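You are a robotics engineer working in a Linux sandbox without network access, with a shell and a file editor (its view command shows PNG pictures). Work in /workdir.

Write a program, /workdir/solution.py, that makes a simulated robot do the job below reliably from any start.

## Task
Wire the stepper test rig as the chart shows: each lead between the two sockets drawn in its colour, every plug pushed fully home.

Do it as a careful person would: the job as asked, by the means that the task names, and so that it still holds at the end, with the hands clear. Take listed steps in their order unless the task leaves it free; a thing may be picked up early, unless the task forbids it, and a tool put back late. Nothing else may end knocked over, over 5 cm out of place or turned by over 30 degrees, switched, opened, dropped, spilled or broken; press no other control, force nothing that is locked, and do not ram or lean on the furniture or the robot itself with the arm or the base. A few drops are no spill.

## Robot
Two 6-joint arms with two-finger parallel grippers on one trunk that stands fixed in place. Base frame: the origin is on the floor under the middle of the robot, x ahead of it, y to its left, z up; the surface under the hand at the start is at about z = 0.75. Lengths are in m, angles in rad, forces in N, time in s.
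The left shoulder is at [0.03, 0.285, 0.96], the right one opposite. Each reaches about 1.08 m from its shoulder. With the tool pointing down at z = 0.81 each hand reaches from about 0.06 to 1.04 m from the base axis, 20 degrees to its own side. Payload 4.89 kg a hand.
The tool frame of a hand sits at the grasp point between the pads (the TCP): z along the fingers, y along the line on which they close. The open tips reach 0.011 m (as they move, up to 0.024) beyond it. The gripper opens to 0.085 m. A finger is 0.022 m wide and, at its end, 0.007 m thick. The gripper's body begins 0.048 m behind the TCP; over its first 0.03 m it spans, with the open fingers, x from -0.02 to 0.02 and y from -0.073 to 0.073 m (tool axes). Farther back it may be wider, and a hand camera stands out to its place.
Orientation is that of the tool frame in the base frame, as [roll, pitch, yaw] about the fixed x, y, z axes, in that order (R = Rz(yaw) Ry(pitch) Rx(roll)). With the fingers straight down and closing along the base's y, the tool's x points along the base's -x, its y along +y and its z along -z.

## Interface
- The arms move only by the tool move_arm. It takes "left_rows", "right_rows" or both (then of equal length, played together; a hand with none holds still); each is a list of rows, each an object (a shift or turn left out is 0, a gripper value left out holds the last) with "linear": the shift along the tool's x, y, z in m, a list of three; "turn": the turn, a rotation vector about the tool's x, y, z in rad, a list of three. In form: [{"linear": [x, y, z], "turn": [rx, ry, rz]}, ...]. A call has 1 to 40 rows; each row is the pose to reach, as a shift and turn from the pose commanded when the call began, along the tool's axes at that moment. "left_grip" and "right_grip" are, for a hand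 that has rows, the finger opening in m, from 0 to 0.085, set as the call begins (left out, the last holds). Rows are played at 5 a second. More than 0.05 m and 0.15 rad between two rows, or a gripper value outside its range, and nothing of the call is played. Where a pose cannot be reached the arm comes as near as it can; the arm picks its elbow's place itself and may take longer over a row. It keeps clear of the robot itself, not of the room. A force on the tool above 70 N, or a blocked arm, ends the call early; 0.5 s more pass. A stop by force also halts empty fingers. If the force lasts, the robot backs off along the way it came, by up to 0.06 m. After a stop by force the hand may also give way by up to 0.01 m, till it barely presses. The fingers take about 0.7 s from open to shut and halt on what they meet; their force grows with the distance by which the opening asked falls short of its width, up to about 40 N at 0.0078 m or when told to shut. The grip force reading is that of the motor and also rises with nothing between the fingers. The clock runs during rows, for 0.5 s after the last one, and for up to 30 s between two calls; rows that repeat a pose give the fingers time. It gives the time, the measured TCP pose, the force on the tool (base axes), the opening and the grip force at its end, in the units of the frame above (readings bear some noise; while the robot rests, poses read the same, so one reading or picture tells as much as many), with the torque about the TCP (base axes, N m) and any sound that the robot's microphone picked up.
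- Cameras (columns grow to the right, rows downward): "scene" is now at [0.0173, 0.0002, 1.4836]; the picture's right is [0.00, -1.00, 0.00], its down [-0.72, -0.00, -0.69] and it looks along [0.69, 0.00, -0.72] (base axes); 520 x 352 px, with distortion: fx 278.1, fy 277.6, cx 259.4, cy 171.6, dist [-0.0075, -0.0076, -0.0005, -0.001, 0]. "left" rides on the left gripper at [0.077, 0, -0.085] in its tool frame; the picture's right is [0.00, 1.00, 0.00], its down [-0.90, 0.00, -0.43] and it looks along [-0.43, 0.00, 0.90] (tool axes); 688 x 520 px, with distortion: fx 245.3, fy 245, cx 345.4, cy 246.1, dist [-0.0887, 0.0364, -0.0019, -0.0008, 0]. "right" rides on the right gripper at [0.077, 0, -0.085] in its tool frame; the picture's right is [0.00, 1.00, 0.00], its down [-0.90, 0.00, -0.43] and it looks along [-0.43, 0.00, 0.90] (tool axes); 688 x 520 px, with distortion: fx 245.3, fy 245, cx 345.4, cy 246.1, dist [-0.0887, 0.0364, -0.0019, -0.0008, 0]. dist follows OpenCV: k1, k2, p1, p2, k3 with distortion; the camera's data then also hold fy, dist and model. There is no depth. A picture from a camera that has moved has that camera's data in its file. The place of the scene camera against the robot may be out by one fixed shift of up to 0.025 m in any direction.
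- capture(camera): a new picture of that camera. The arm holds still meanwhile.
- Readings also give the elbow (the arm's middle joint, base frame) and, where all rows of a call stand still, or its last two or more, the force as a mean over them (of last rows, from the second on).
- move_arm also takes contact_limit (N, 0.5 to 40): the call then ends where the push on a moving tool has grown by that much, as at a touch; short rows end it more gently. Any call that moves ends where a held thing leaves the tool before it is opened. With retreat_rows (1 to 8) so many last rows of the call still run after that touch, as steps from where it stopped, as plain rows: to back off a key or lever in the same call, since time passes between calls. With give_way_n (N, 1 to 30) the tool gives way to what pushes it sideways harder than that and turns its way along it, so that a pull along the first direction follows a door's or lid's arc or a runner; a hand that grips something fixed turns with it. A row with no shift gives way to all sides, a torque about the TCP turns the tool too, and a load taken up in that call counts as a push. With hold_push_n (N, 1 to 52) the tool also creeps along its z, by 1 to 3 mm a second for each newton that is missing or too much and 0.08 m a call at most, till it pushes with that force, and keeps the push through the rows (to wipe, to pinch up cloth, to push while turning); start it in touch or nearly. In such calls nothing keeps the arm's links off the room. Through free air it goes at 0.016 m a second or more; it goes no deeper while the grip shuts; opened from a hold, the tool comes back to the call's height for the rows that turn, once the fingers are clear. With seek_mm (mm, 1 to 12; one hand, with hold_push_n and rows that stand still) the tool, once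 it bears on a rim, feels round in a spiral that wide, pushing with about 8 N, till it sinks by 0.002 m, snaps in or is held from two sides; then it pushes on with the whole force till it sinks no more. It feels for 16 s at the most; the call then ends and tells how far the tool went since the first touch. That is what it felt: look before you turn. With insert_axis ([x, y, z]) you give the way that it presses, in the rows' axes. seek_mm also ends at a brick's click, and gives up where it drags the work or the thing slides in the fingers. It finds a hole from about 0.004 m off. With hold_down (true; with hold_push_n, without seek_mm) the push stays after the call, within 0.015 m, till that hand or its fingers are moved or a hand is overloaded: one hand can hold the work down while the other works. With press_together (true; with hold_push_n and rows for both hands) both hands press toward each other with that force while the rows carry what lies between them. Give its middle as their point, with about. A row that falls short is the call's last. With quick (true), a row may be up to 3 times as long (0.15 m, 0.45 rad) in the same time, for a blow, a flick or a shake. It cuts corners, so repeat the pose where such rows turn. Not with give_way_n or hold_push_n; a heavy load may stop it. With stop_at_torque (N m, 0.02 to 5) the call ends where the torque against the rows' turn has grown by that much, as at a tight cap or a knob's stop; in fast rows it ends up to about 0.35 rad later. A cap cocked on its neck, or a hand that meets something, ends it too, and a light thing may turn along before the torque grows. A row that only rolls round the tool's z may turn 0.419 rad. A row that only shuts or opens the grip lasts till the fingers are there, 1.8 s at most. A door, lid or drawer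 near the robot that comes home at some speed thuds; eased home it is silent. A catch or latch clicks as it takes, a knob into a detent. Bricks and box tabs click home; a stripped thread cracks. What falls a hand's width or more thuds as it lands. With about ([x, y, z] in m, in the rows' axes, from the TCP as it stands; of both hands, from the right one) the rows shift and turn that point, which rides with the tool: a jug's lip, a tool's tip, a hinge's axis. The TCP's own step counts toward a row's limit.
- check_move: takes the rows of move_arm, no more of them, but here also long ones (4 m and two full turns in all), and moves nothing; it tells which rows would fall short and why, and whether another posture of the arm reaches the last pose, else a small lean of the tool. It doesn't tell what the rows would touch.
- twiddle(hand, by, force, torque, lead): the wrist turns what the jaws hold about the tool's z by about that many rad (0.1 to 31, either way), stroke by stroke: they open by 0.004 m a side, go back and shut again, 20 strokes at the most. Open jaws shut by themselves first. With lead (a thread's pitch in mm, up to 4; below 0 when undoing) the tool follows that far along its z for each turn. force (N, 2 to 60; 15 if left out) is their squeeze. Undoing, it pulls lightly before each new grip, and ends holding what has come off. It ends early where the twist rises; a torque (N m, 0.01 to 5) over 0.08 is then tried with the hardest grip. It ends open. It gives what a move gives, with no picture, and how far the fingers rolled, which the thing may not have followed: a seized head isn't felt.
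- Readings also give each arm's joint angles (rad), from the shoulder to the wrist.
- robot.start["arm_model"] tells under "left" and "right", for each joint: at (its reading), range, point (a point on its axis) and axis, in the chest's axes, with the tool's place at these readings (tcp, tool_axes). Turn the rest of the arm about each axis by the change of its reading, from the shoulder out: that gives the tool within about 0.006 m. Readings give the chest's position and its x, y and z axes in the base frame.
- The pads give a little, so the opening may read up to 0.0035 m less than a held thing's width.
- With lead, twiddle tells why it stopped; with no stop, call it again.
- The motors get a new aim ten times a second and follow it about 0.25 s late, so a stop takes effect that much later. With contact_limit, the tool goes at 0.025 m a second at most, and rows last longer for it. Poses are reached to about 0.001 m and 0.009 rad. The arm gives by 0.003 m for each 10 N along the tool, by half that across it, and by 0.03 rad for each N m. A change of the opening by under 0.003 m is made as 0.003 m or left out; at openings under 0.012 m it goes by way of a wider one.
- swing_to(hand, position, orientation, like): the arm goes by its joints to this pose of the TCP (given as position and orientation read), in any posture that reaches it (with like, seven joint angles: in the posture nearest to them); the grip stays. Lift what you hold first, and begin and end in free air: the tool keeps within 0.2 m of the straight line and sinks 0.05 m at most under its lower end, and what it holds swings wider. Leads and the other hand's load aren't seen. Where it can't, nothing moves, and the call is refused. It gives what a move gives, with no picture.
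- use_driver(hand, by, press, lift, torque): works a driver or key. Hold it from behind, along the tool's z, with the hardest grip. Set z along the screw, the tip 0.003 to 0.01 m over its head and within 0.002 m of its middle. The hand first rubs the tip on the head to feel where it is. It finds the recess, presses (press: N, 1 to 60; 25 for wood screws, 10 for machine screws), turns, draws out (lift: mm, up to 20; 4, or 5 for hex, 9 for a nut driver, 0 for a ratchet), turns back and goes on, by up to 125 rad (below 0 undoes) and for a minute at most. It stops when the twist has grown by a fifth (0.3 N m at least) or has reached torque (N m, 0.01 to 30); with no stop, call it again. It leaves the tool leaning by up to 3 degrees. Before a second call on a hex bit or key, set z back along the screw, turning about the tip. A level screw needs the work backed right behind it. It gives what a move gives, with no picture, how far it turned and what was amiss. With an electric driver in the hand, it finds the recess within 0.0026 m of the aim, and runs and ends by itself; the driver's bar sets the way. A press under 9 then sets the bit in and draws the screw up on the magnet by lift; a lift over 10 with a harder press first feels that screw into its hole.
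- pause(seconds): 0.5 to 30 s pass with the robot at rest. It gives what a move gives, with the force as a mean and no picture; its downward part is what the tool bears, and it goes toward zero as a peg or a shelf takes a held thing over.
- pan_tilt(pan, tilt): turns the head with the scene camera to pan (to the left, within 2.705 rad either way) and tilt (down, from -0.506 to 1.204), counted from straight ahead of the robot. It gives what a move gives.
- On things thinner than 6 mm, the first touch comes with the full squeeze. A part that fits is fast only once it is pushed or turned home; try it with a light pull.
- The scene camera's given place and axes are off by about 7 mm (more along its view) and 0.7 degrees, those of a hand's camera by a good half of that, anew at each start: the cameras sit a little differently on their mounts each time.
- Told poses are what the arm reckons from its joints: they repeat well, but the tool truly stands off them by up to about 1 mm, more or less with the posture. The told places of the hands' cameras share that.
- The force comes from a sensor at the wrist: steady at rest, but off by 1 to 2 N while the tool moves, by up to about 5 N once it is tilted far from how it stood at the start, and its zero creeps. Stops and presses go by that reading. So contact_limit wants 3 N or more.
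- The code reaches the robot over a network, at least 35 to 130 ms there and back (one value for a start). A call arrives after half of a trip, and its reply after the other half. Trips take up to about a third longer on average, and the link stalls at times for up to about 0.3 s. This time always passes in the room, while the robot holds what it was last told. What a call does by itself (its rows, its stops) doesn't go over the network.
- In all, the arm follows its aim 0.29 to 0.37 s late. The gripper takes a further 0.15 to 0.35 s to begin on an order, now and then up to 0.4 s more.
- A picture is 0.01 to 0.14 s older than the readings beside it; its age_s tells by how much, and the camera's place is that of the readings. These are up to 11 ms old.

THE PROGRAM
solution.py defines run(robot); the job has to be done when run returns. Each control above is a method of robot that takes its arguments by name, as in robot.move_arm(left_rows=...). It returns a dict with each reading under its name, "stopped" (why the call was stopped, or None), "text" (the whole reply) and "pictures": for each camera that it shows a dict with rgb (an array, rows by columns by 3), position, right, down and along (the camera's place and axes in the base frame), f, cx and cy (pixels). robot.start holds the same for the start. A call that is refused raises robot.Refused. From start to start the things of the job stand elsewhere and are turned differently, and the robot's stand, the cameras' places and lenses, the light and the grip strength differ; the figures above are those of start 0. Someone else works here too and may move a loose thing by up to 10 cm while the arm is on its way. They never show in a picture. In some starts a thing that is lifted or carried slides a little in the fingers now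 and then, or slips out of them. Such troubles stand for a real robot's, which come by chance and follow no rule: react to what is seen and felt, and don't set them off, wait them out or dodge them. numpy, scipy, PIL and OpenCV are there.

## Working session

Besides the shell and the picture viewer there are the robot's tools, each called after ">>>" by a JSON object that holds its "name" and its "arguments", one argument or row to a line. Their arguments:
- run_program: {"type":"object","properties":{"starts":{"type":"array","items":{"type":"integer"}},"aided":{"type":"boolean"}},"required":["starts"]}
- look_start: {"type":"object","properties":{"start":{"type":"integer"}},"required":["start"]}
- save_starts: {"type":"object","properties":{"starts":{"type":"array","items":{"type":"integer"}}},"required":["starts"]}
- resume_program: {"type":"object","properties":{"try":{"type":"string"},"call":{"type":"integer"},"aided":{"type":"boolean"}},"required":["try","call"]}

Start 0 reads:
time_s: 0.0
left_position: [0.5313, 0.1787, 1.0917]
left_orientation: [-3.141, 0.0, -3.141]
left_ft_force: [0.0, 0.0, 0.0]
left_torque: [0.0, 0.0, 0.0]
left_width: 0.0851
left_finger_force: 0.0
left_joint angles: [0.218, 0.056, 0.0, 1.644, 1.7, 1.571, 0.218]
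left_elbow: [0.082, 0.4079, 1.384]
right_position: [0.5988, -0.2943, 1.092]
right_orientation: [3.141, 0.0, 3.142]
right_ft_force: [0.0, 0.0, 0.0]
right_torque: [0.0, 0.0, 0.0]
right_width: 0.0851
right_finger_force: 0.1
right_joint angles: [-0.016, 0.112, 0.0, 1.583, 1.695, 1.571, -0.016]
right_elbow: [0.1081, -0.4141, 1.3818]
chest position: [0.0, 0.0001, 0.96]
chest axes: [[1.0, 0.0004, 0.0], [-0.0004, 1.0, 0.0], [0.0, 0.0, 1.0]]
head pan, tilt: [0.003, 0.805]
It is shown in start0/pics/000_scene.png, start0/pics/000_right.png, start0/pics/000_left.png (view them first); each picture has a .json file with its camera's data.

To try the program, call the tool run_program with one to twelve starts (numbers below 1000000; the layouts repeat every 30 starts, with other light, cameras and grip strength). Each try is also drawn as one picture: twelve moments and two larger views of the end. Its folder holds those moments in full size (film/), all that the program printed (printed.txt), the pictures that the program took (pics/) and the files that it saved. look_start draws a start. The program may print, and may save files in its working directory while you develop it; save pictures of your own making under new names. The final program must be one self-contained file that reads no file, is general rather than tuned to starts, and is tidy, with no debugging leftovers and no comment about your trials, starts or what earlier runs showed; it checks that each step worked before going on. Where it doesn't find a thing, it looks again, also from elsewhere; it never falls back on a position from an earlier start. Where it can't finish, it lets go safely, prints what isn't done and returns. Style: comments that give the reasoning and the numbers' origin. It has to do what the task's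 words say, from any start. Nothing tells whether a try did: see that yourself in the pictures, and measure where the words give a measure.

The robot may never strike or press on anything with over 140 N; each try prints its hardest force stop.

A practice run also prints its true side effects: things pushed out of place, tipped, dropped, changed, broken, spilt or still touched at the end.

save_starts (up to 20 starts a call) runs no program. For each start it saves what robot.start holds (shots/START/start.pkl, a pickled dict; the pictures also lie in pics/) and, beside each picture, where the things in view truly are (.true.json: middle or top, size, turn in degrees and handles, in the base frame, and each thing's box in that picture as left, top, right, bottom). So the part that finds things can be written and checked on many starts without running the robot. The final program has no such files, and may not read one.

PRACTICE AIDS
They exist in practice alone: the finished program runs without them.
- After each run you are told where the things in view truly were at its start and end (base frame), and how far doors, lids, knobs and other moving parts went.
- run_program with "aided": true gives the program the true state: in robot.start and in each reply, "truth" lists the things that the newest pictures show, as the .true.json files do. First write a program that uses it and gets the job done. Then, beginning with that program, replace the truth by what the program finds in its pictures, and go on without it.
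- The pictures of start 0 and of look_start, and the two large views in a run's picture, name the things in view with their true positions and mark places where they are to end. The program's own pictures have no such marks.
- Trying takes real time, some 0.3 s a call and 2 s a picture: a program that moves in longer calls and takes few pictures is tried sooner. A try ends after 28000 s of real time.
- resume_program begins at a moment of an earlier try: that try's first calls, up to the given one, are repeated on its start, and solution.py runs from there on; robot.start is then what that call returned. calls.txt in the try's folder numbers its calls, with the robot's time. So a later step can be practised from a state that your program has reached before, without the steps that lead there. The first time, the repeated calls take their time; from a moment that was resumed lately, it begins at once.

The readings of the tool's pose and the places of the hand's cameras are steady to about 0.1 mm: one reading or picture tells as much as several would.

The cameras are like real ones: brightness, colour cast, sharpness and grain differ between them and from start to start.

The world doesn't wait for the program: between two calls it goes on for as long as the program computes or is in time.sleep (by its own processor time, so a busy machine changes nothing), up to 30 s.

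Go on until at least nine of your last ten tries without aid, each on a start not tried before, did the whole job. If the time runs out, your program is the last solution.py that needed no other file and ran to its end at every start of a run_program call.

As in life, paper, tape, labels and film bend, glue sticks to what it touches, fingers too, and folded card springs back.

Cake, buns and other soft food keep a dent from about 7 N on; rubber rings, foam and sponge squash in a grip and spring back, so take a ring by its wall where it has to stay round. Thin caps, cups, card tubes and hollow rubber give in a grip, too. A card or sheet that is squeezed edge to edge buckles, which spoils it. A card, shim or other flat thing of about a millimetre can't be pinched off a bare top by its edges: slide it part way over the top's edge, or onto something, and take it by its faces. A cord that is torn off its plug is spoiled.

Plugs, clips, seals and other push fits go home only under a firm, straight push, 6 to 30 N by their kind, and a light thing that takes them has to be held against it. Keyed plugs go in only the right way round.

```bash
cd /workdir; ls -la . start0 start0/pics; cat start0/pics/*.json; nproc; python3 -c "import cv2, numpy, scipy; print(cv2.__version__, numpy.__version__, scipy.__version__)"
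```

```text
.:
total 16
drwxr-xr-x  4 agent agent 4096 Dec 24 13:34 .
drwxr-xr-x 22 root  root  4096 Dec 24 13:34 ..
drwxr-xr-x  2 agent agent 4096 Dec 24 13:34 pics
drwxr-xr-x  3 agent agent 4096 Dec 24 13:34 start0

start0:
total 12
drwxr-xr-x 3 agent agent 4096 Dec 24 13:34 .
drwxr-xr-x 4 agent agent 4096 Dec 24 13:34 ..
drwxr-xr-x 2 agent agent 4096 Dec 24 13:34 pics

start0/pics:
total 1244
drwxr-xr-x 2 agent agent   4096 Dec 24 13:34 .
drwxr-xr-x 3 agent agent   4096 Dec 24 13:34 ..
-rw-r--r-- 1 agent agent    273 Jan  1  1970 000_left.json
-rw-r--r-- 1 agent agent 506105 Jan  1  1970 000_left.png
-rw-r--r-- 1 agent agent    277 Jan  1  1970 000_right.json
-rw-r--r-- 1 agent agent 492230 Jan  1  1970 000_right.png
-rw-r--r-- 1 agent agent    275 Jan  1  1970 000_scene.json
-rw-r--r-- 1 agent agent 249413 Jan  1  1970 000_scene.png
{"position": [0.455, 0.1788, 1.177], "right": [-0.0004, 1.0, -0.0006], "down": [0.903, 0.0006, 0.4297], "along": [0.4297, -0.0004, -0.903], "f": 245.3, "cx": 345.4, "cy": 246.1, "fy": 245.0, "dist": [-0.0887, 0.0364, -0.0019, -0.0008, 0], "model": "radial", "age_s": 0.042}{"position": [0.5213, -0.2959, 1.176], "right": [-0.0005, 1.0, -0.0003], "down": [0.9031, 0.0006, 0.4295], "along": [0.4295, -0.0001, -0.9031], "f": 245.3, "cx": 345.4, "cy": 246.1, "fy": 245.0, "dist": [-0.0887, 0.0364, -0.0019, -0.0008, 0], "model": "radial", "age_s": 0.046}{"position": [0.0173, 0.0002, 1.4836], "right": [0.0031, -1.0, 0.0], "down": [-0.7207, -0.0022, -0.6932], "along": [0.6932, 0.0021, -0.7207], "f": 278.1, "cx": 259.4, "cy": 171.6, "fy": 277.6, "dist": [-0.0075, -0.0076, -0.0005, -0.001, 0], "model": "radial", "age_s": 0.024}2
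4.12.0 2.3.5 1.16.1
```

View /workdir/start0/pics/000_scene.png

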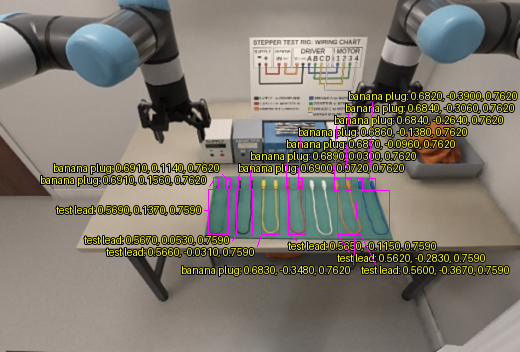

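View /workdir/start0/pics/000_right.png

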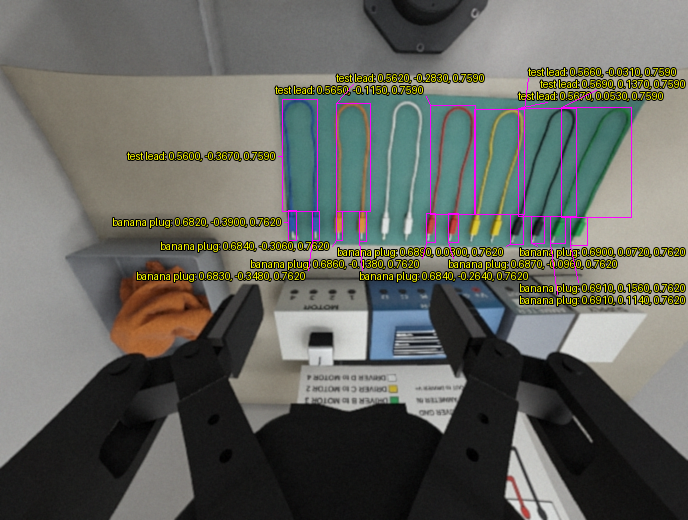

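View /workdir/start0/pics/000_left.png

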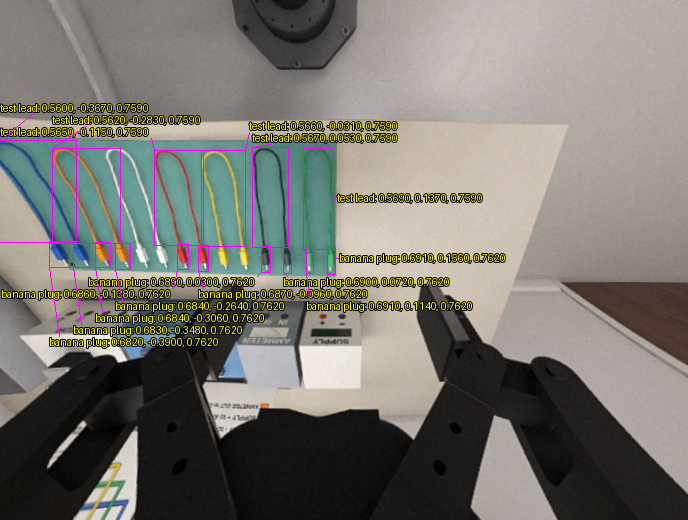

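>>> {"name": "save_starts", "arguments": {
  "starts": [0,1,2,3,4,5,6,7,8,9,10,11,12,13,14,15,16,17,18,19]
}}

```text
shots/0: start.pkl, pics/000_scene.true.json, pics/000_right.true.json, pics/000_left.true.json
shots/1: start.pkl, pics/000_scene.true.json, pics/000_right.true.json, pics/000_left.true.json
shots/2: start.pkl, pics/000_scene.true.json, pics/000_right.true.json, pics/000_left.true.json
shots/3: start.pkl, pics/000_scene.true.json, pics/000_right.true.json, pics/000_left.true.json
shots/4: start.pkl, pics/000_scene.true.json, pics/000_right.true.json, pics/000_left.true.json
shots/5: start.pkl, pics/000_scene.true.json, pics/000_right.true.json, pics/000_left.true.json
shots/6: start.pkl, pics/000_scene.true.json, pics/000_right.true.json, pics/000_left.true.json
shots/7: start.pkl, pics/000_scene.true.json, pics/000_right.true.json, pics/000_left.true.json
shots/8: start.pkl, pics/000_scene.true.json, pics/000_right.true.json, pics/000_left.true.json
shots/9: start.pkl, pics/000_scene.true.json, pics/000_right.true.json, pics/000_left.true.json
shots/10: start.pkl, pics/000_scene.true.json, pics/000_right.true.json, pics/000_left.true.json
shots/11: start.pkl, pics/000_scene.true.json, pics/000_right.true.json, pics/000_left.true.json
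shots/12: start.pkl, pics/000_scene.true.json, pics/000_right.true.json, pics/000_left.true.json
shots/13: start.pkl, pics/000_scene.true.json, pics/000_right.true.json, pics/000_left.true.json
shots/14: start.pkl, pics/000_scene.true.json, pics/000_right.true.json, pics/000_left.true.json
shots/15: start.pkl, pics/000_scene.true.json, pics/000_right.true.json, pics/000_left.true.json
shots/16: start.pkl, pics/000_scene.true.json, pics/000_right.true.json, pics/000_left.true.json
shots/17: start.pkl, pics/000_scene.true.json, pics/000_right.true.json, pics/000_left.true.json
shots/18: start.pkl, pics/000_scene.true.json, pics/000_right.true.json, pics/000_left.true.json
shots/19: start.pkl, pics/000_scene.true.json, pics/000_right.true.json, pics/000_left.true.json
```

```bash
cd /workdir; ls shots/0 shots/0/pics; cat shots/0/pics/000_scene.true.json; echo; python3 -c "
import pickle
s=pickle.load(open('shots/0/start.pkl','rb'))
for k,v in s.items():
    if k!='pictures': print(k, v)
for k,v in s['pictures'].items(): print(k, {a:(b if a!='rgb' else b.shape) for a,b in v.items()})
"
```

```text
shots/0:
pics
start.pkl

shots/0/pics:
000_left.json
000_left.png
000_left.true.json
000_right.json
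000_right.png
000_right.true.json
000_scene.json
000_scene.png
000_scene.true.json
{"time_s": 0.0, "things": [{"name": "test lead", "centre": [0.567, 0.053, 0.759], "corners": [[0.491, 0.069, 0.758], [0.489, 0.038, 0.758], [0.658, 0.031, 0.762], [0.658, 0.073, 0.762]], "top_z": 0.762, "box": [236, 189, 252, 235]}, {"name": "banana plug", "centre": [0.69, 0.072, 0.762], "size": [0.012, 0.012, 0.047], "yaw": -91.0, "tilt": 90, "foot_top_z": [0.756, 0.768], "box": [238, 178, 241, 189]}, {"name": "banana plug", "centre": [0.689, 0.03, 0.762], "size": [0.012, 0.012, 0.047], "yaw": -91.0, "tilt": 90, "foot_top_z": [0.756, 0.768], "box": [250, 178, 253, 189]}, {"name": "test lead", "centre": [0.565, -0.115, 0.759], "corners": [[0.493, -0.098, 0.758], [0.491, -0.132, 0.758], [0.655, -0.137, 0.762], [0.656, -0.095, 0.762]], "top_z": 0.762, "box": [288, 189, 305, 234]}, {"name": "banana plug", "centre": [0.687, -0.096, 0.762], "size": [0.012, 0.012, 0.047], "yaw": -91.0, "tilt": 90, "foot_top_z": [0.756, 0.768], "box": [286, 178, 289, 189]}, {"name": "banana plug", "centre": [0.686, -0.138, 0.762], "size": [0.012, 0.012, 0.047], "yaw": -91.0, "tilt": 90, "foot_top_z": [0.756, 0.768], "box": [298, 178, 302, 189]}, {"name": "test lead", "centre": [0.562, -0.283, 0.759], "corners": [[0.488, -0.269, 0.758], [0.488, -0.3, 0.758], [0.652, -0.305, 0.762], [0.653, -0.263, 0.762]], "top_z": 0.762, "box": [337, 189, 361, 234]}, {"name": "banana plug", "centre": [0.684, -0.264, 0.762], "size": [0.012, 0.012, 0.047], "yaw": -91.0, "tilt": 90, "foot_top_z": [0.756, 0.768], "box": [334, 178, 339, 190]}, {"name": "banana plug", "centre": [0.684, -0.306, 0.762], "size": [0.012, 0.012, 0.047], "yaw": -91.0, "tilt": 90, "foot_top_z": [0.756, 0.768], "box": [345, 178, 351, 190]}, {"name": "test lead",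 "centre": [0.56, -0.367, 0.759], "corners": [[0.483, -0.35, 0.758], [0.486, -0.385, 0.758], [0.651, -0.389, 0.762], [0.651, -0.347, 0.762]], "top_z": 0.762, "box": [361, 190, 389, 235]}, {"name": "banana plug", "centre": [0.683, -0.348, 0.762], "size": [0.012, 0.012, 0.047], "yaw": -91.0, "tilt": 90, "foot_top_z": [0.756, 0.768], "box": [357, 178, 362, 191]}, {"name": "banana plug", "centre": [0.682, -0.39, 0.762], "size": [0.012, 0.012, 0.047], "yaw": -91.0, "tilt": 90, "foot_top_z": [0.756, 0.768], "box": [369, 178, 375, 190]}, {"name": "test lead", "centre": [0.569, 0.137, 0.759], "corners": [[0.493, 0.153, 0.758], [0.49, 0.122, 0.758], [0.659, 0.115, 0.762], [0.66, 0.157, 0.762]], "top_z": 0.762, "box": [208, 189, 228, 234]}, {"name": "banana plug", "centre": [0.691, 0.156, 0.762], "size": [0.012, 0.012, 0.047], "yaw": -91.0, "tilt": 90, "foot_top_z": [0.756, 0.768], "box": [213, 177, 218, 189]}, {"name": "banana plug", "centre": [0.691, 0.114, 0.762], "size": [0.012, 0.012, 0.047], "yaw": -91.0, "tilt": 90, "foot_top_z": [0.756, 0.768], "box": [226, 178, 230, 189]}, {"name": "test lead", "centre": [0.566, -0.031, 0.759], "corners": [[0.492, -0.017, 0.758], [0.492, -0.048, 0.758], [0.656, -0.053, 0.762], [0.657, -0.011, 0.762]], "top_z": 0.762, "box": [261, 189, 279, 234]}]}
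stopped None
text time_s: 0.0
left_position: [0.5313, 0.1787, 1.0917]
left_orientation: [-3.141, 0.0, -3.141]
left_ft_force: [0.0, 0.0, 0.0]
left_torque: [0.0, 0.0, 0.0]
left_width: 0.0851
left_finger_force: 0.0
left_joint angles: [0.218, 0.056, 0.0, 1.644, 1.7, 1.571, 0.218]
left_elbow: [0.082, 0.4079, 1.384]
right_position: [0.5988, -0.2943, 1.092]
right_orientation: [3.141, 0.0, 3.142]
right_ft_force: [0.0, 0.0, 0.0]
right_torque: [0.0, 0.0, 0.0]
right_width: 0.0851
right_finger_force: 0.1
right_joint angles: [-0.016, 0.112, 0.0, 1.583, 1.695, 1.571, -0.016]
right_elbow: [0.1081, -0.4141, 1.3818]
chest position: [0.0, 0.0001, 0.96]
chest axes: [[1.0, 0.0004, 0.0], [-0.0004, 1.0, 0.0], [0.0, 0.0, 1.0]]
head pan, tilt: [0.003, 0.805]
time_s 0.0
left_position [0.5313, 0.1787, 1.0917]
left_orientation [-3.141, 0.0, -3.141]
left_ft_force [0.0, 0.0, 0.0]
left_torque [0.0, 0.0, 0.0]
left_width 0.0851
left_finger_force 0.0
left_joint angles [0.218, 0.056, 0.0, 1.644, 1.7, 1.571, 0.218]
left_elbow [0.082, 0.4079, 1.384]
right_position [0.5988, -0.2943, 1.092]
right_orientation [3.141, 0.0, 3.142]
right_ft_force [0.0, 0.0, 0.0]
right_torque [0.0, 0.0, 0.0]
right_width 0.0851
right_finger_force 0.1
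right_joint angles [-0.016, 0.112, 0.0, 1.583, 1.695, 1.571, -0.016]
right_elbow [0.1081, -0.4141, 1.3818]
chest position [0.0, 0.0001, 0.96]
chest axes [[1.0, 0.0004, 0.0], [-0.0004, 1.0, 0.0], [0.0, 0.0, 1.0]]
head pan, tilt [0.003, 0.805]
arm_model {'left': {'at': [0.21764, 0.05585, 0.0, 1.64462, 1.70065, 1.5708, 0.21799], 'range': [[-2.96706, 2.96706], [-1.65806, 1.95477], [0.0, 0.0], [0.03491, 2.86234], [-1.15192, 4.76475], [-2.96706, 2.96706], [-3.05433, 3.05433]], 'point': [[0.06, 0.42, 0.0], [0.0302, 0.2853, 0.0], [0.0302, 0.2853, 0.0], [0.0817, 0.408, 0.4243], [0.4612, 0.3241, 0.3736], [0.4338, 0.2001, 0.3736], [0.5314, 0.1785, 0.2737]], 'axis': [[0.0, 0.0, -1.0], [0.216, 0.9764, 0.0], [0.0, 0.0, 0.0], [0.216, 0.9764, 0.0], [-0.216, -0.9764, 0.0], [0.9764, -0.216, 0.0002], [-0.0002, 0.0, 1.0]], 'slides': [False, False, False, False, False, False, False], 'tcp': [0.5315, 0.1785, 0.1316], 'tool_axes': [[-1.0, -0.0004, -0.0002], [-0.0004, 1.0, 0.0], [0.0002, 0.0, -1.0]]}, 'right': {'at': [-0.01606, 0.11188, 0.0, 1.58249, 1.69454, 1.57062, -0.01658], 'range': [[-2.96706, 2.96706], [-1.65806, 1.95477], [0.0, 0.0], [0.03491, 2.86234], [-1.15192, 4.76475], [-2.96706, 2.96706], [-3.05433, 3.05433]], 'point': [[0.06, -0.42, 0.0], [0.0622, -0.282, 0.0], [0.0622, -0.282, 0.0], [0.1076, -0.4138, 0.4223], [0.4965, -0.42, 0.374], [0.4986, -0.2931, 0.374], [0.5986, -0.2947, 0.2741]], 'axis': [[0.0, 0.0, 1.0], [0.0161, 0.9999, 0.0], [0.0, 0.0, 0.0], [0.0161, 0.9999, 0.0], [-0.0161, -0.9999, 0.0], [-0.9999, 0.0161, -0.0003], [0.0003, 0.0003, -1.0]], 'slides': [False, False, False, False, False, False, False], 'tcp': [0.5986, -0.2946, 0.132], 'tool_axes': [[-1.0, -0.0004, -0.0003], [-0.0004, 1.0, 0.0003], [0.0003, 0.0003, -1.0]]}}
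scene {'position': array([1.7300e-02, 2.0000e-04, 1.4836e+00]), 'right': array([ 0.0031, -1.    ,  0.    ]), 'down': array([-0.7207, -0.0022, -0.6932]), 'along': array([ 0.6932,  0.0021, -0.7207]), 'f': 278.1, 'cx': 259.4, 'cy': 171.6, 'fy': 277.6, 'dist': array([-0.0075, -0.0076, -0.0005, -0.001 ,  0.    ]), 'model': 'radial', 'age_s': 0.024, 'rgb': (352, 520, 3)}
right {'position': array([ 0.5213, -0.2959,  1.176 ]), 'right': array([-5.e-04,  1.e+00, -3.e-04]), 'down': array([9.031e-01, 6.000e-04, 4.295e-01]), 'along': array([ 4.295e-01, -1.000e-04, -9.031e-01]), 'f': 245.3, 'cx': 345.4, 'cy': 246.1, 'fy': 245.0, 'dist': array([-0.0887,  0.0364, -0.0019, -0.0008,  0.    ]), 'model': 'radial', 'age_s': 0.046, 'rgb': (520, 688, 3)}
left {'position': array([0.455 , 0.1788, 1.177 ]), 'right': array([-4.e-04,  1.e+00, -6.e-04]), 'down': array([9.030e-01, 6.000e-04, 4.297e-01]), 'along': array([ 4.297e-01, -4.000e-04, -9.030e-01]), 'f': 245.3, 'cx': 345.4, 'cy': 246.1, 'fy': 245.0, 'dist': array([-0.0887,  0.0364, -0.0019, -0.0008,  0.    ]), 'model': 'radial', 'age_s': 0.042, 'rgb': (520, 688, 3)}
```

>>> {"name": "save_starts", "arguments": {
  "starts": [20,21,22,23,24,25,26,27,28,29]
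}}

```text
shots/20: start.pkl, pics/000_scene.true.json, pics/000_right.true.json, pics/000_left.true.json
shots/21: start.pkl, pics/000_scene.true.json, pics/000_right.true.json, pics/000_left.true.json
shots/22: start.pkl, pics/000_scene.true.json, pics/000_right.true.json, pics/000_left.true.json
shots/23: start.pkl, pics/000_scene.true.json, pics/000_right.true.json, pics/000_left.true.json
shots/24: start.pkl, pics/000_scene.true.json, pics/000_right.true.json, pics/000_left.true.json
shots/25: start.pkl, pics/000_scene.true.json, pics/000_right.true.json, pics/000_left.true.json
shots/26: start.pkl, pics/000_scene.true.json, pics/000_right.true.json, pics/000_left.true.json
shots/27: start.pkl, pics/000_scene.true.json, pics/000_right.true.json, pics/000_left.true.json
shots/28: start.pkl, pics/000_scene.true.json, pics/000_right.true.json, pics/000_left.true.json
shots/29: start.pkl, pics/000_scene.true.json, pics/000_right.true.json, pics/000_left.true.json
```

```bash
cd /workdir; mkdir -p v; python3 -c "
import cv2, numpy as np
for g in range(2):
    ims=[]
    for s in range(g*15,g*15+15):
        im=cv2.imread(f'shots/{s}/pics/000_scene.png')
        cv2.putText(im,str(s),(5,340),0,1,(0,0,255),2)
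        ims.append(im)
    cv2.imwrite(f'v/m{g}.png',np.vstack([np.hstack(ims[i*3:i*3+3]) for i in range(5)]))
im=cv2.imread('shots/0/pics/000_scene.png')[20:250,180:420]
cv2.imwrite('v/z.png',cv2.resize(im,None,fx=5,fy=5,interpolation=cv2.INTER_CUBIC))
"
```

```text
(no output)
```

View /workdir/v/m0.png

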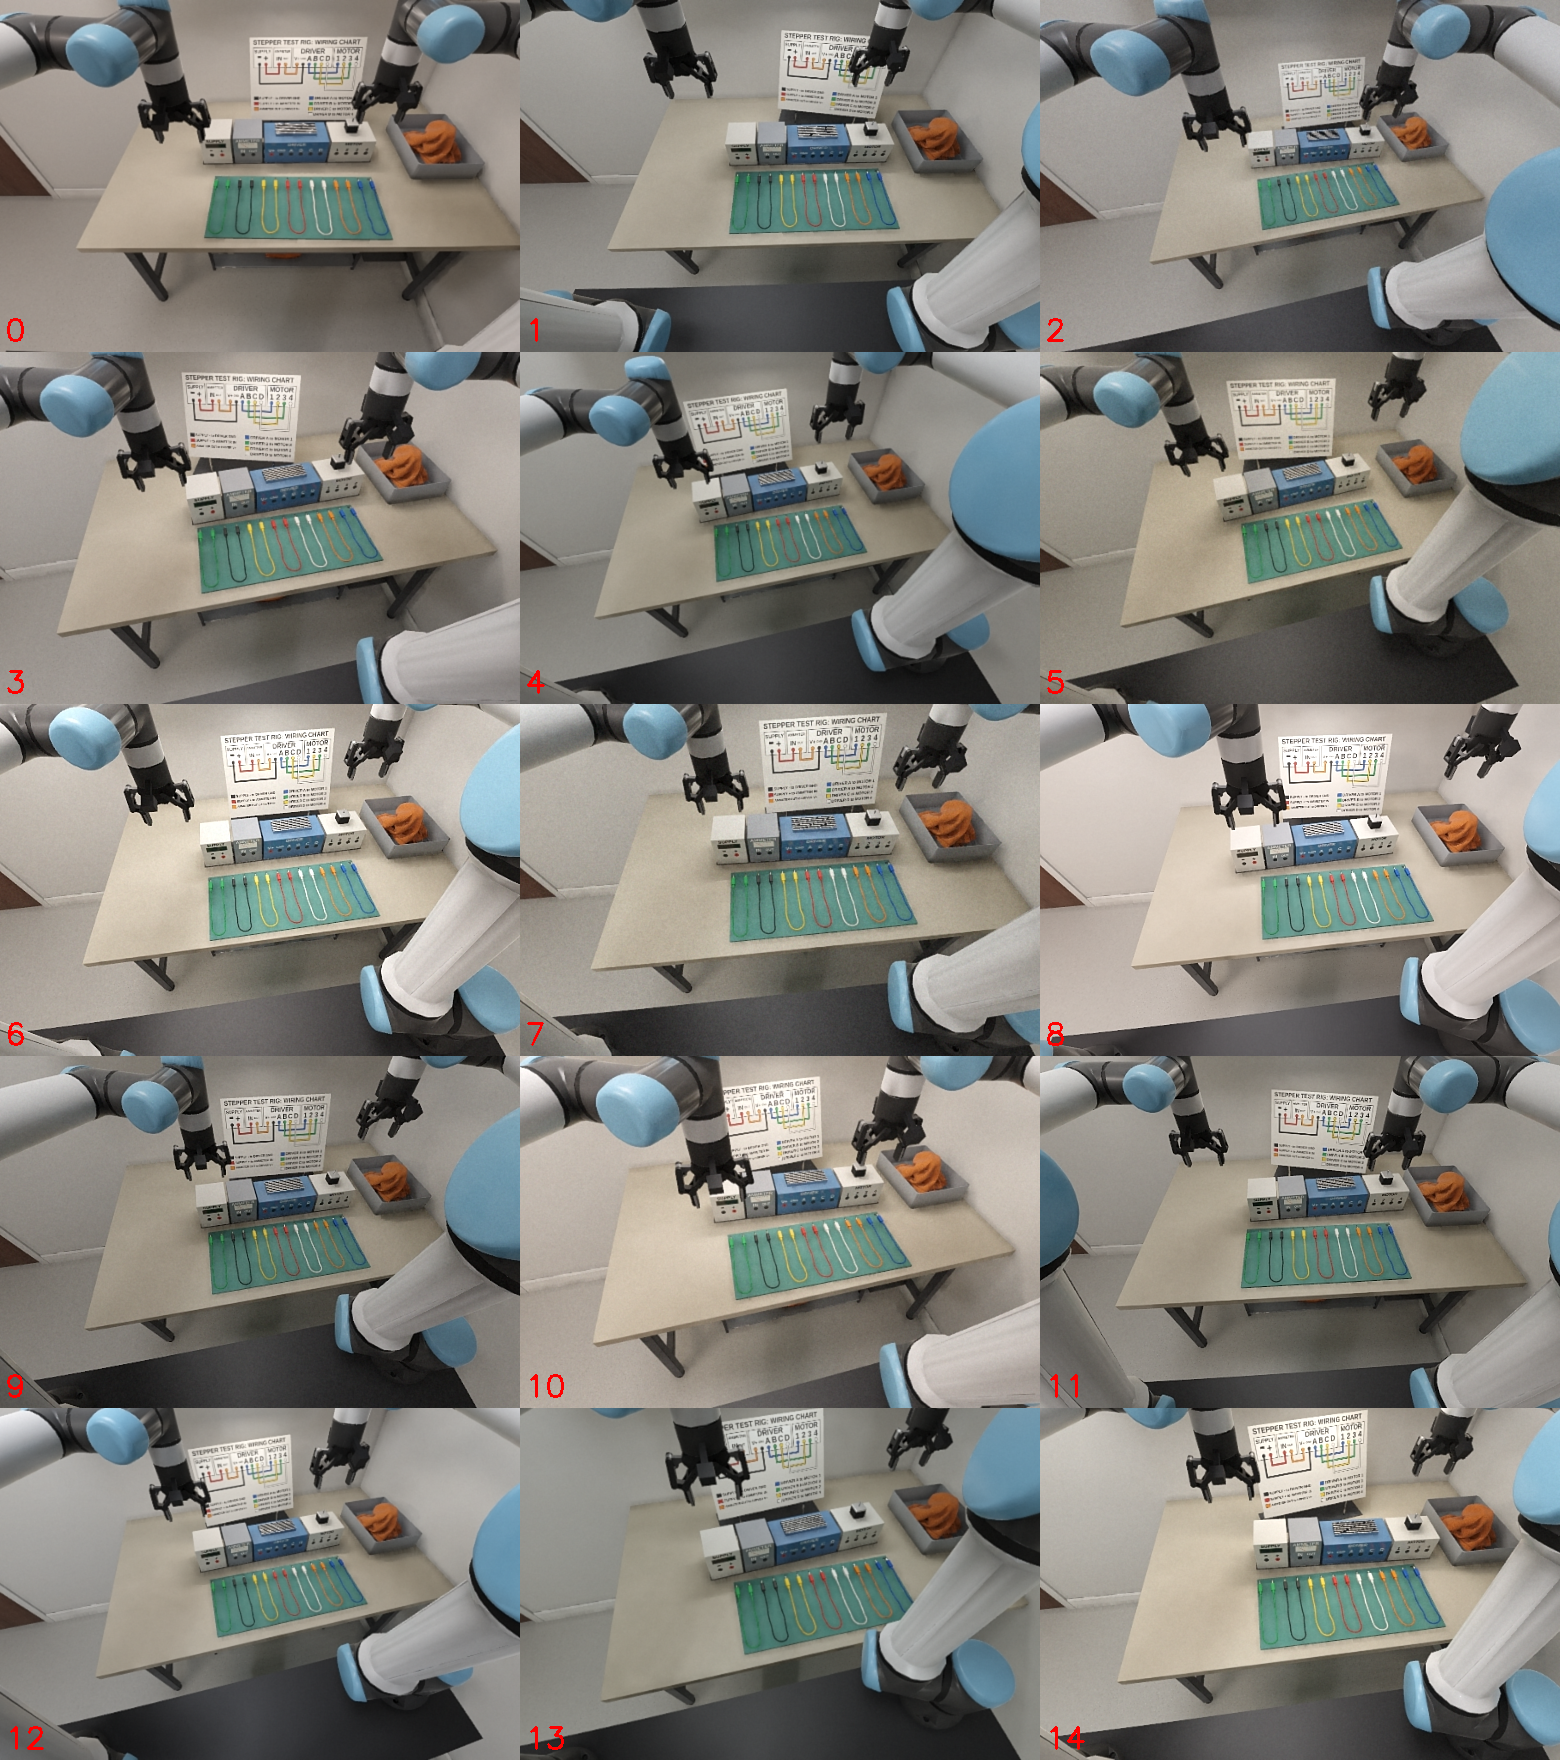

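View /workdir/v/z.png

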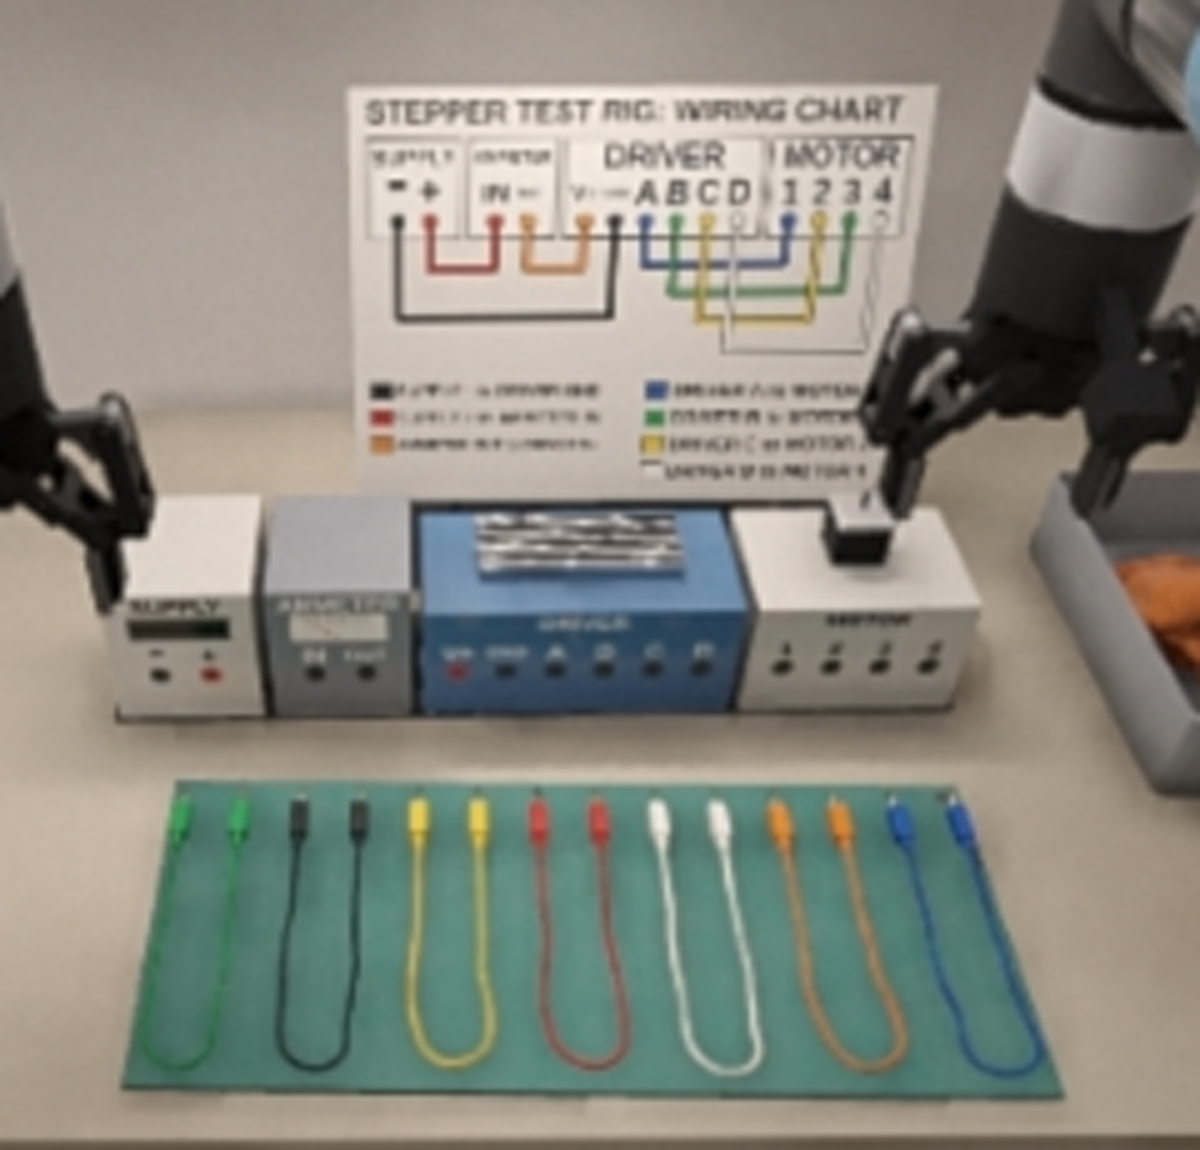

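```bash
cd /workdir; python3 -c "
import cv2, numpy as np, json
for s in range(30):
    t=json.load(open(f'shots/{s}/pics/000_scene.true.json'))
    p=[x for x in t['things'] if x['name']=='banana plug']
    names=set(x['name'] for x in t['things'])
    c=np.array([x['centre'] for x in p])
    import pickle
    st=pickle.load(open(f'shots/{s}/start.pkl','rb'))
    print(s,len(p),c.min(0),c.max(0),sorted(set(x['yaw'] for x in p)),names-{'banana plug','test lead'},st['left_position'],st['right_position'],st['chest position'],st['pictures']['scene']['position'],st['head pan, tilt'])
"

```

```text
0 10 [ 0.682 -0.39   0.762] [0.691 0.156 0.762] [-91.0] set() [0.5313, 0.1787, 1.0917] [0.5988, -0.2943, 1.092] [0.0, 0.0001, 0.96] [1.7300e-02 2.0000e-04 1.4836e+00] [0.003, 0.805]
1 10 [ 0.549 -0.393  0.762] [0.55  0.153 0.762] [-90.0] set() [0.5211, 0.2075, 1.1523] [0.6163, -0.2739, 1.1147] [0.0001, -0.0001, 0.9602] [ 0.0091 -0.003   1.4728] [-0.031, 0.913]
2 10 [ 0.649 -0.543  0.762] [0.65  0.003 0.762] [-90.0] set() [0.4706, 0.0593, 1.1405] [0.5031, -0.3847, 1.1504] [0.0, -0.0003, 0.9599] [ 0.0136 -0.0216  1.4815] [-0.215, 0.826]
3 10 [ 0.649 -0.493  0.762] [0.65  0.053 0.762] [-90.0] set() [0.5525, 0.0942, 1.0664] [0.4917, -0.376, 1.1124] [0.0001, -0.0002, 0.9601] [ 0.0133 -0.0199  1.4806] [-0.199, 0.834]
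4 10 [ 0.599 -0.443  0.762] [0.6   0.103 0.762] [-90.0] set() [0.5487, 0.1146, 1.0585] [0.5691, -0.3141, 1.1367] [-0.0001, -0.0, 0.9599] [ 0.0081 -0.0189  1.4739] [-0.199, 0.902]
5 10 [ 0.549 -0.493  0.762] [0.55  0.053 0.762] [-90.0] set() [0.5505, 0.1041, 1.0584] [0.5791, -0.4463, 1.1339] [0.0, 0.0, 0.9598] [ 0.0058 -0.0239  1.4726] [-0.255, 0.916]
6 10 [ 0.58  -0.438  0.762] [0.587 0.108 0.762] [-89.0] set() [0.5369, 0.1589, 1.0976] [0.6301, -0.3934, 1.1174] [-0.0001, 0.0, 0.96] [ 0.0102 -0.0132  1.4753] [-0.136, 0.888]
7 10 [ 0.549 -0.443  0.762] [0.55  0.103 0.762] [-90.0] set() [0.5535, 0.0892, 1.0576] [0.5375, -0.3972, 1.1004] [-0.0, 0.0002, 0.96] [ 0.008  -0.0104  1.4723] [-0.11, 0.918]
8 10 [ 0.599 -0.493  0.762] [0.6   0.053 0.762] [-90.0] set() [0.4729, 0.0375, 1.1339] [0.5815, -0.512, 1.1597] [0.0001, 0.0001, 0.96] [ 0.0117 -0.0118  1.4768] [-0.12, 0.871]
9 10 [ 0.549 -0.493  0.762] [0.55  0.053 0.762] [-90.0] set() [0.5603, 0.0212, 1.0582] [0.5488, -0.4667, 1.1462] [-0.0, 0.0001, 0.9599] [ 0.0075 -0.0183  1.473 ] [-0.194, 0.911]
10 10 [ 0.635 -0.542  0.762] [0.646 0.004 0.762] [-91.0] set() [0.4736, 0.0092, 1.0989] [0.4978, -0.3639, 1.1291] [-0.0002, 0.0001, 0.9599] [ 0.013  -0.0235  1.4812] [-0.232, 0.827]
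11 10 [ 0.649 -0.393  0.762] [0.65  0.153 0.762] [-90.0] set() [0.6595, 0.2315, 1.0796] [0.5809, -0.2794, 1.0975] [-0.0, 0.0001, 0.9601] [ 0.0158 -0.0068  1.4816] [-0.068, 0.824]
12 10 [ 0.549 -0.493  0.762] [0.55  0.053 0.762] [-90.0] set() [0.5565, 0.0688, 1.0923] [0.5216, -0.3445, 1.151] [-0.0002, -0.0001, 0.96] [ 0.0067 -0.0218  1.4731] [-0.23, 0.911]
13 10 [ 0.499 -0.543  0.762] [0.5   0.003 0.762] [-90.0] set() [0.4742, 0.0034, 1.1503] [0.588, -0.5192, 1.0929] [0.0, -0.0001, 0.96] [ 0.004  -0.0204  1.4698] [-0.223, 0.946]
14 10 [ 0.549 -0.493  0.762] [0.55  0.053 0.762] [-90.0] set() [0.5548, 0.0836, 1.1144] [0.648, -0.4623, 1.0856] [0.0002, -0.0001, 0.96] [ 0.0078 -0.0123  1.4723] [-0.129, 0.918]
15 10 [ 0.599 -0.393  0.762] [0.6   0.153 0.762] [-90.0] set() [0.5452, 0.1291, 1.104] [0.5084, -0.2363, 1.1338] [0.0001, 0.0001, 0.9601] [ 0.0131 -0.0033  1.4777] [-0.033, 0.862]
16 10 [ 0.632 -0.39   0.762] [0.636 0.156 0.762] [-90.0] set() [0.533, 0.175, 1.1244] [0.4738, -0.2998, 1.1463] [-0.0001, 0.0, 0.96] [0.0132 0.0016 1.4779] [0.016, 0.86]
17 10 [ 0.534 -0.338  0.762] [0.548 0.207 0.762] [-89.0, -88.0] set() [0.6521, 0.334, 1.0967] [0.5199, -0.2087, 1.1007] [-0.0001, -0.0, 0.9601] [0.0088 0.0064 1.4727] [0.068, 0.915]
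18 10 [ 0.588 -0.438  0.762] [0.593 0.108 0.762] [-91.0] set() [0.534, 0.1693, 1.1053] [0.499, -0.2554, 1.1157] [0.0001, -0.0, 0.9599] [ 0.0103 -0.0033  1.4743] [-0.035, 0.899]
19 10 [ 0.499 -0.393  0.762] [0.5   0.153 0.762] [-90.0] set() [0.5643, 0.2521, 1.0526] [0.6726, -0.3931, 1.0956] [-0.0002, 0.0002, 0.9601] [ 0.0057 -0.0016  1.4692] [-0.017, 0.953]
20 10 [ 0.476 -0.44   0.762] [0.49  0.105 0.762] [-89.0] set() [0.5565, 0.0667, 1.0777] [0.5123, -0.4236, 1.1372] [0.0001, 0.0, 0.96] [ 0.0038 -0.0159  1.4684] [-0.176, 0.96]
21 10 [ 0.549 -0.443  0.762] [0.55  0.103 0.762] [-90.0] set() [0.538, 0.1559, 1.1208] [0.5562, -0.3111, 1.0729] [-0.0, 0.0, 0.96] [ 0.0093 -0.0052  1.4734] [-0.054, 0.908]
22 10 [ 0.499 -0.543  0.762] [0.5   0.003 0.762] [-90.0] set() [0.4731, 0.0193, 1.1124] [0.6105, -0.5205, 1.1111] [-0.0001, 0.0001, 0.96] [ 0.0037 -0.0254  1.4708] [-0.276, 0.935]
23 10 [ 0.599 -0.393  0.762] [0.6   0.153 0.762] [-90.0] set() [0.5808, 0.1753, 1.0909] [0.6034, -0.3774, 1.0911] [0.0002, -0.0, 0.96] [ 0.0118 -0.0059  1.4762] [-0.061, 0.878]
24 10 [ 0.699 -0.393  0.762] [0.7   0.153 0.762] [-90.0] set() [0.5333, 0.1715, 1.1522] [0.6907, -0.3945, 1.0721] [-0.0001, -0.0, 0.9599] [ 0.0182 -0.0031  1.4849] [-0.03, 0.792]
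25 10 [ 0.499 -0.443  0.762] [0.5   0.103 0.762] [-90.0] set() [0.5552, 0.076, 1.0989] [0.6225, -0.3583, 1.053] [0.0, 0.0001, 0.96] [ 0.0039 -0.0157  1.4685] [-0.173, 0.958]
26 10 [ 0.599 -0.343  0.762] [0.6   0.203 0.762] [-90.0] set() [0.5049, 0.2441, 1.092] [0.5302, -0.1804, 1.1259] [-0.0001, -0.0, 0.9597] [0.0137 0.0017 1.4784] [0.017, 0.855]
27 10 [ 0.549 -0.393  0.762] [0.55  0.153 0.762] [-90.0] set() [0.5438, 0.1361, 1.123] [0.51, -0.2328, 1.1463] [-0.0, -0.0001, 0.96] [ 9.4000e-03 -1.1000e-03  1.4732e+00] [-0.01, 0.909]
28 10 [ 0.649 -0.493  0.762] [0.65  0.053 0.762] [-90.0] set() [0.5556, 0.0737, 1.0718] [0.6022, -0.3852, 1.1176] [-0.0002, 0.0001, 0.9599] [ 0.0137 -0.0192  1.4809] [-0.19, 0.831]
29 10 [ 0.549 -0.443  0.762] [0.55  0.103 0.762] [-90.0] set() [0.5369, 0.1625, 1.1473] [0.5213, -0.3226, 1.0909] [0.0, -0.0001, 0.9601] [ 0.0091 -0.0094  1.4734] [-0.098, 0.908]
```

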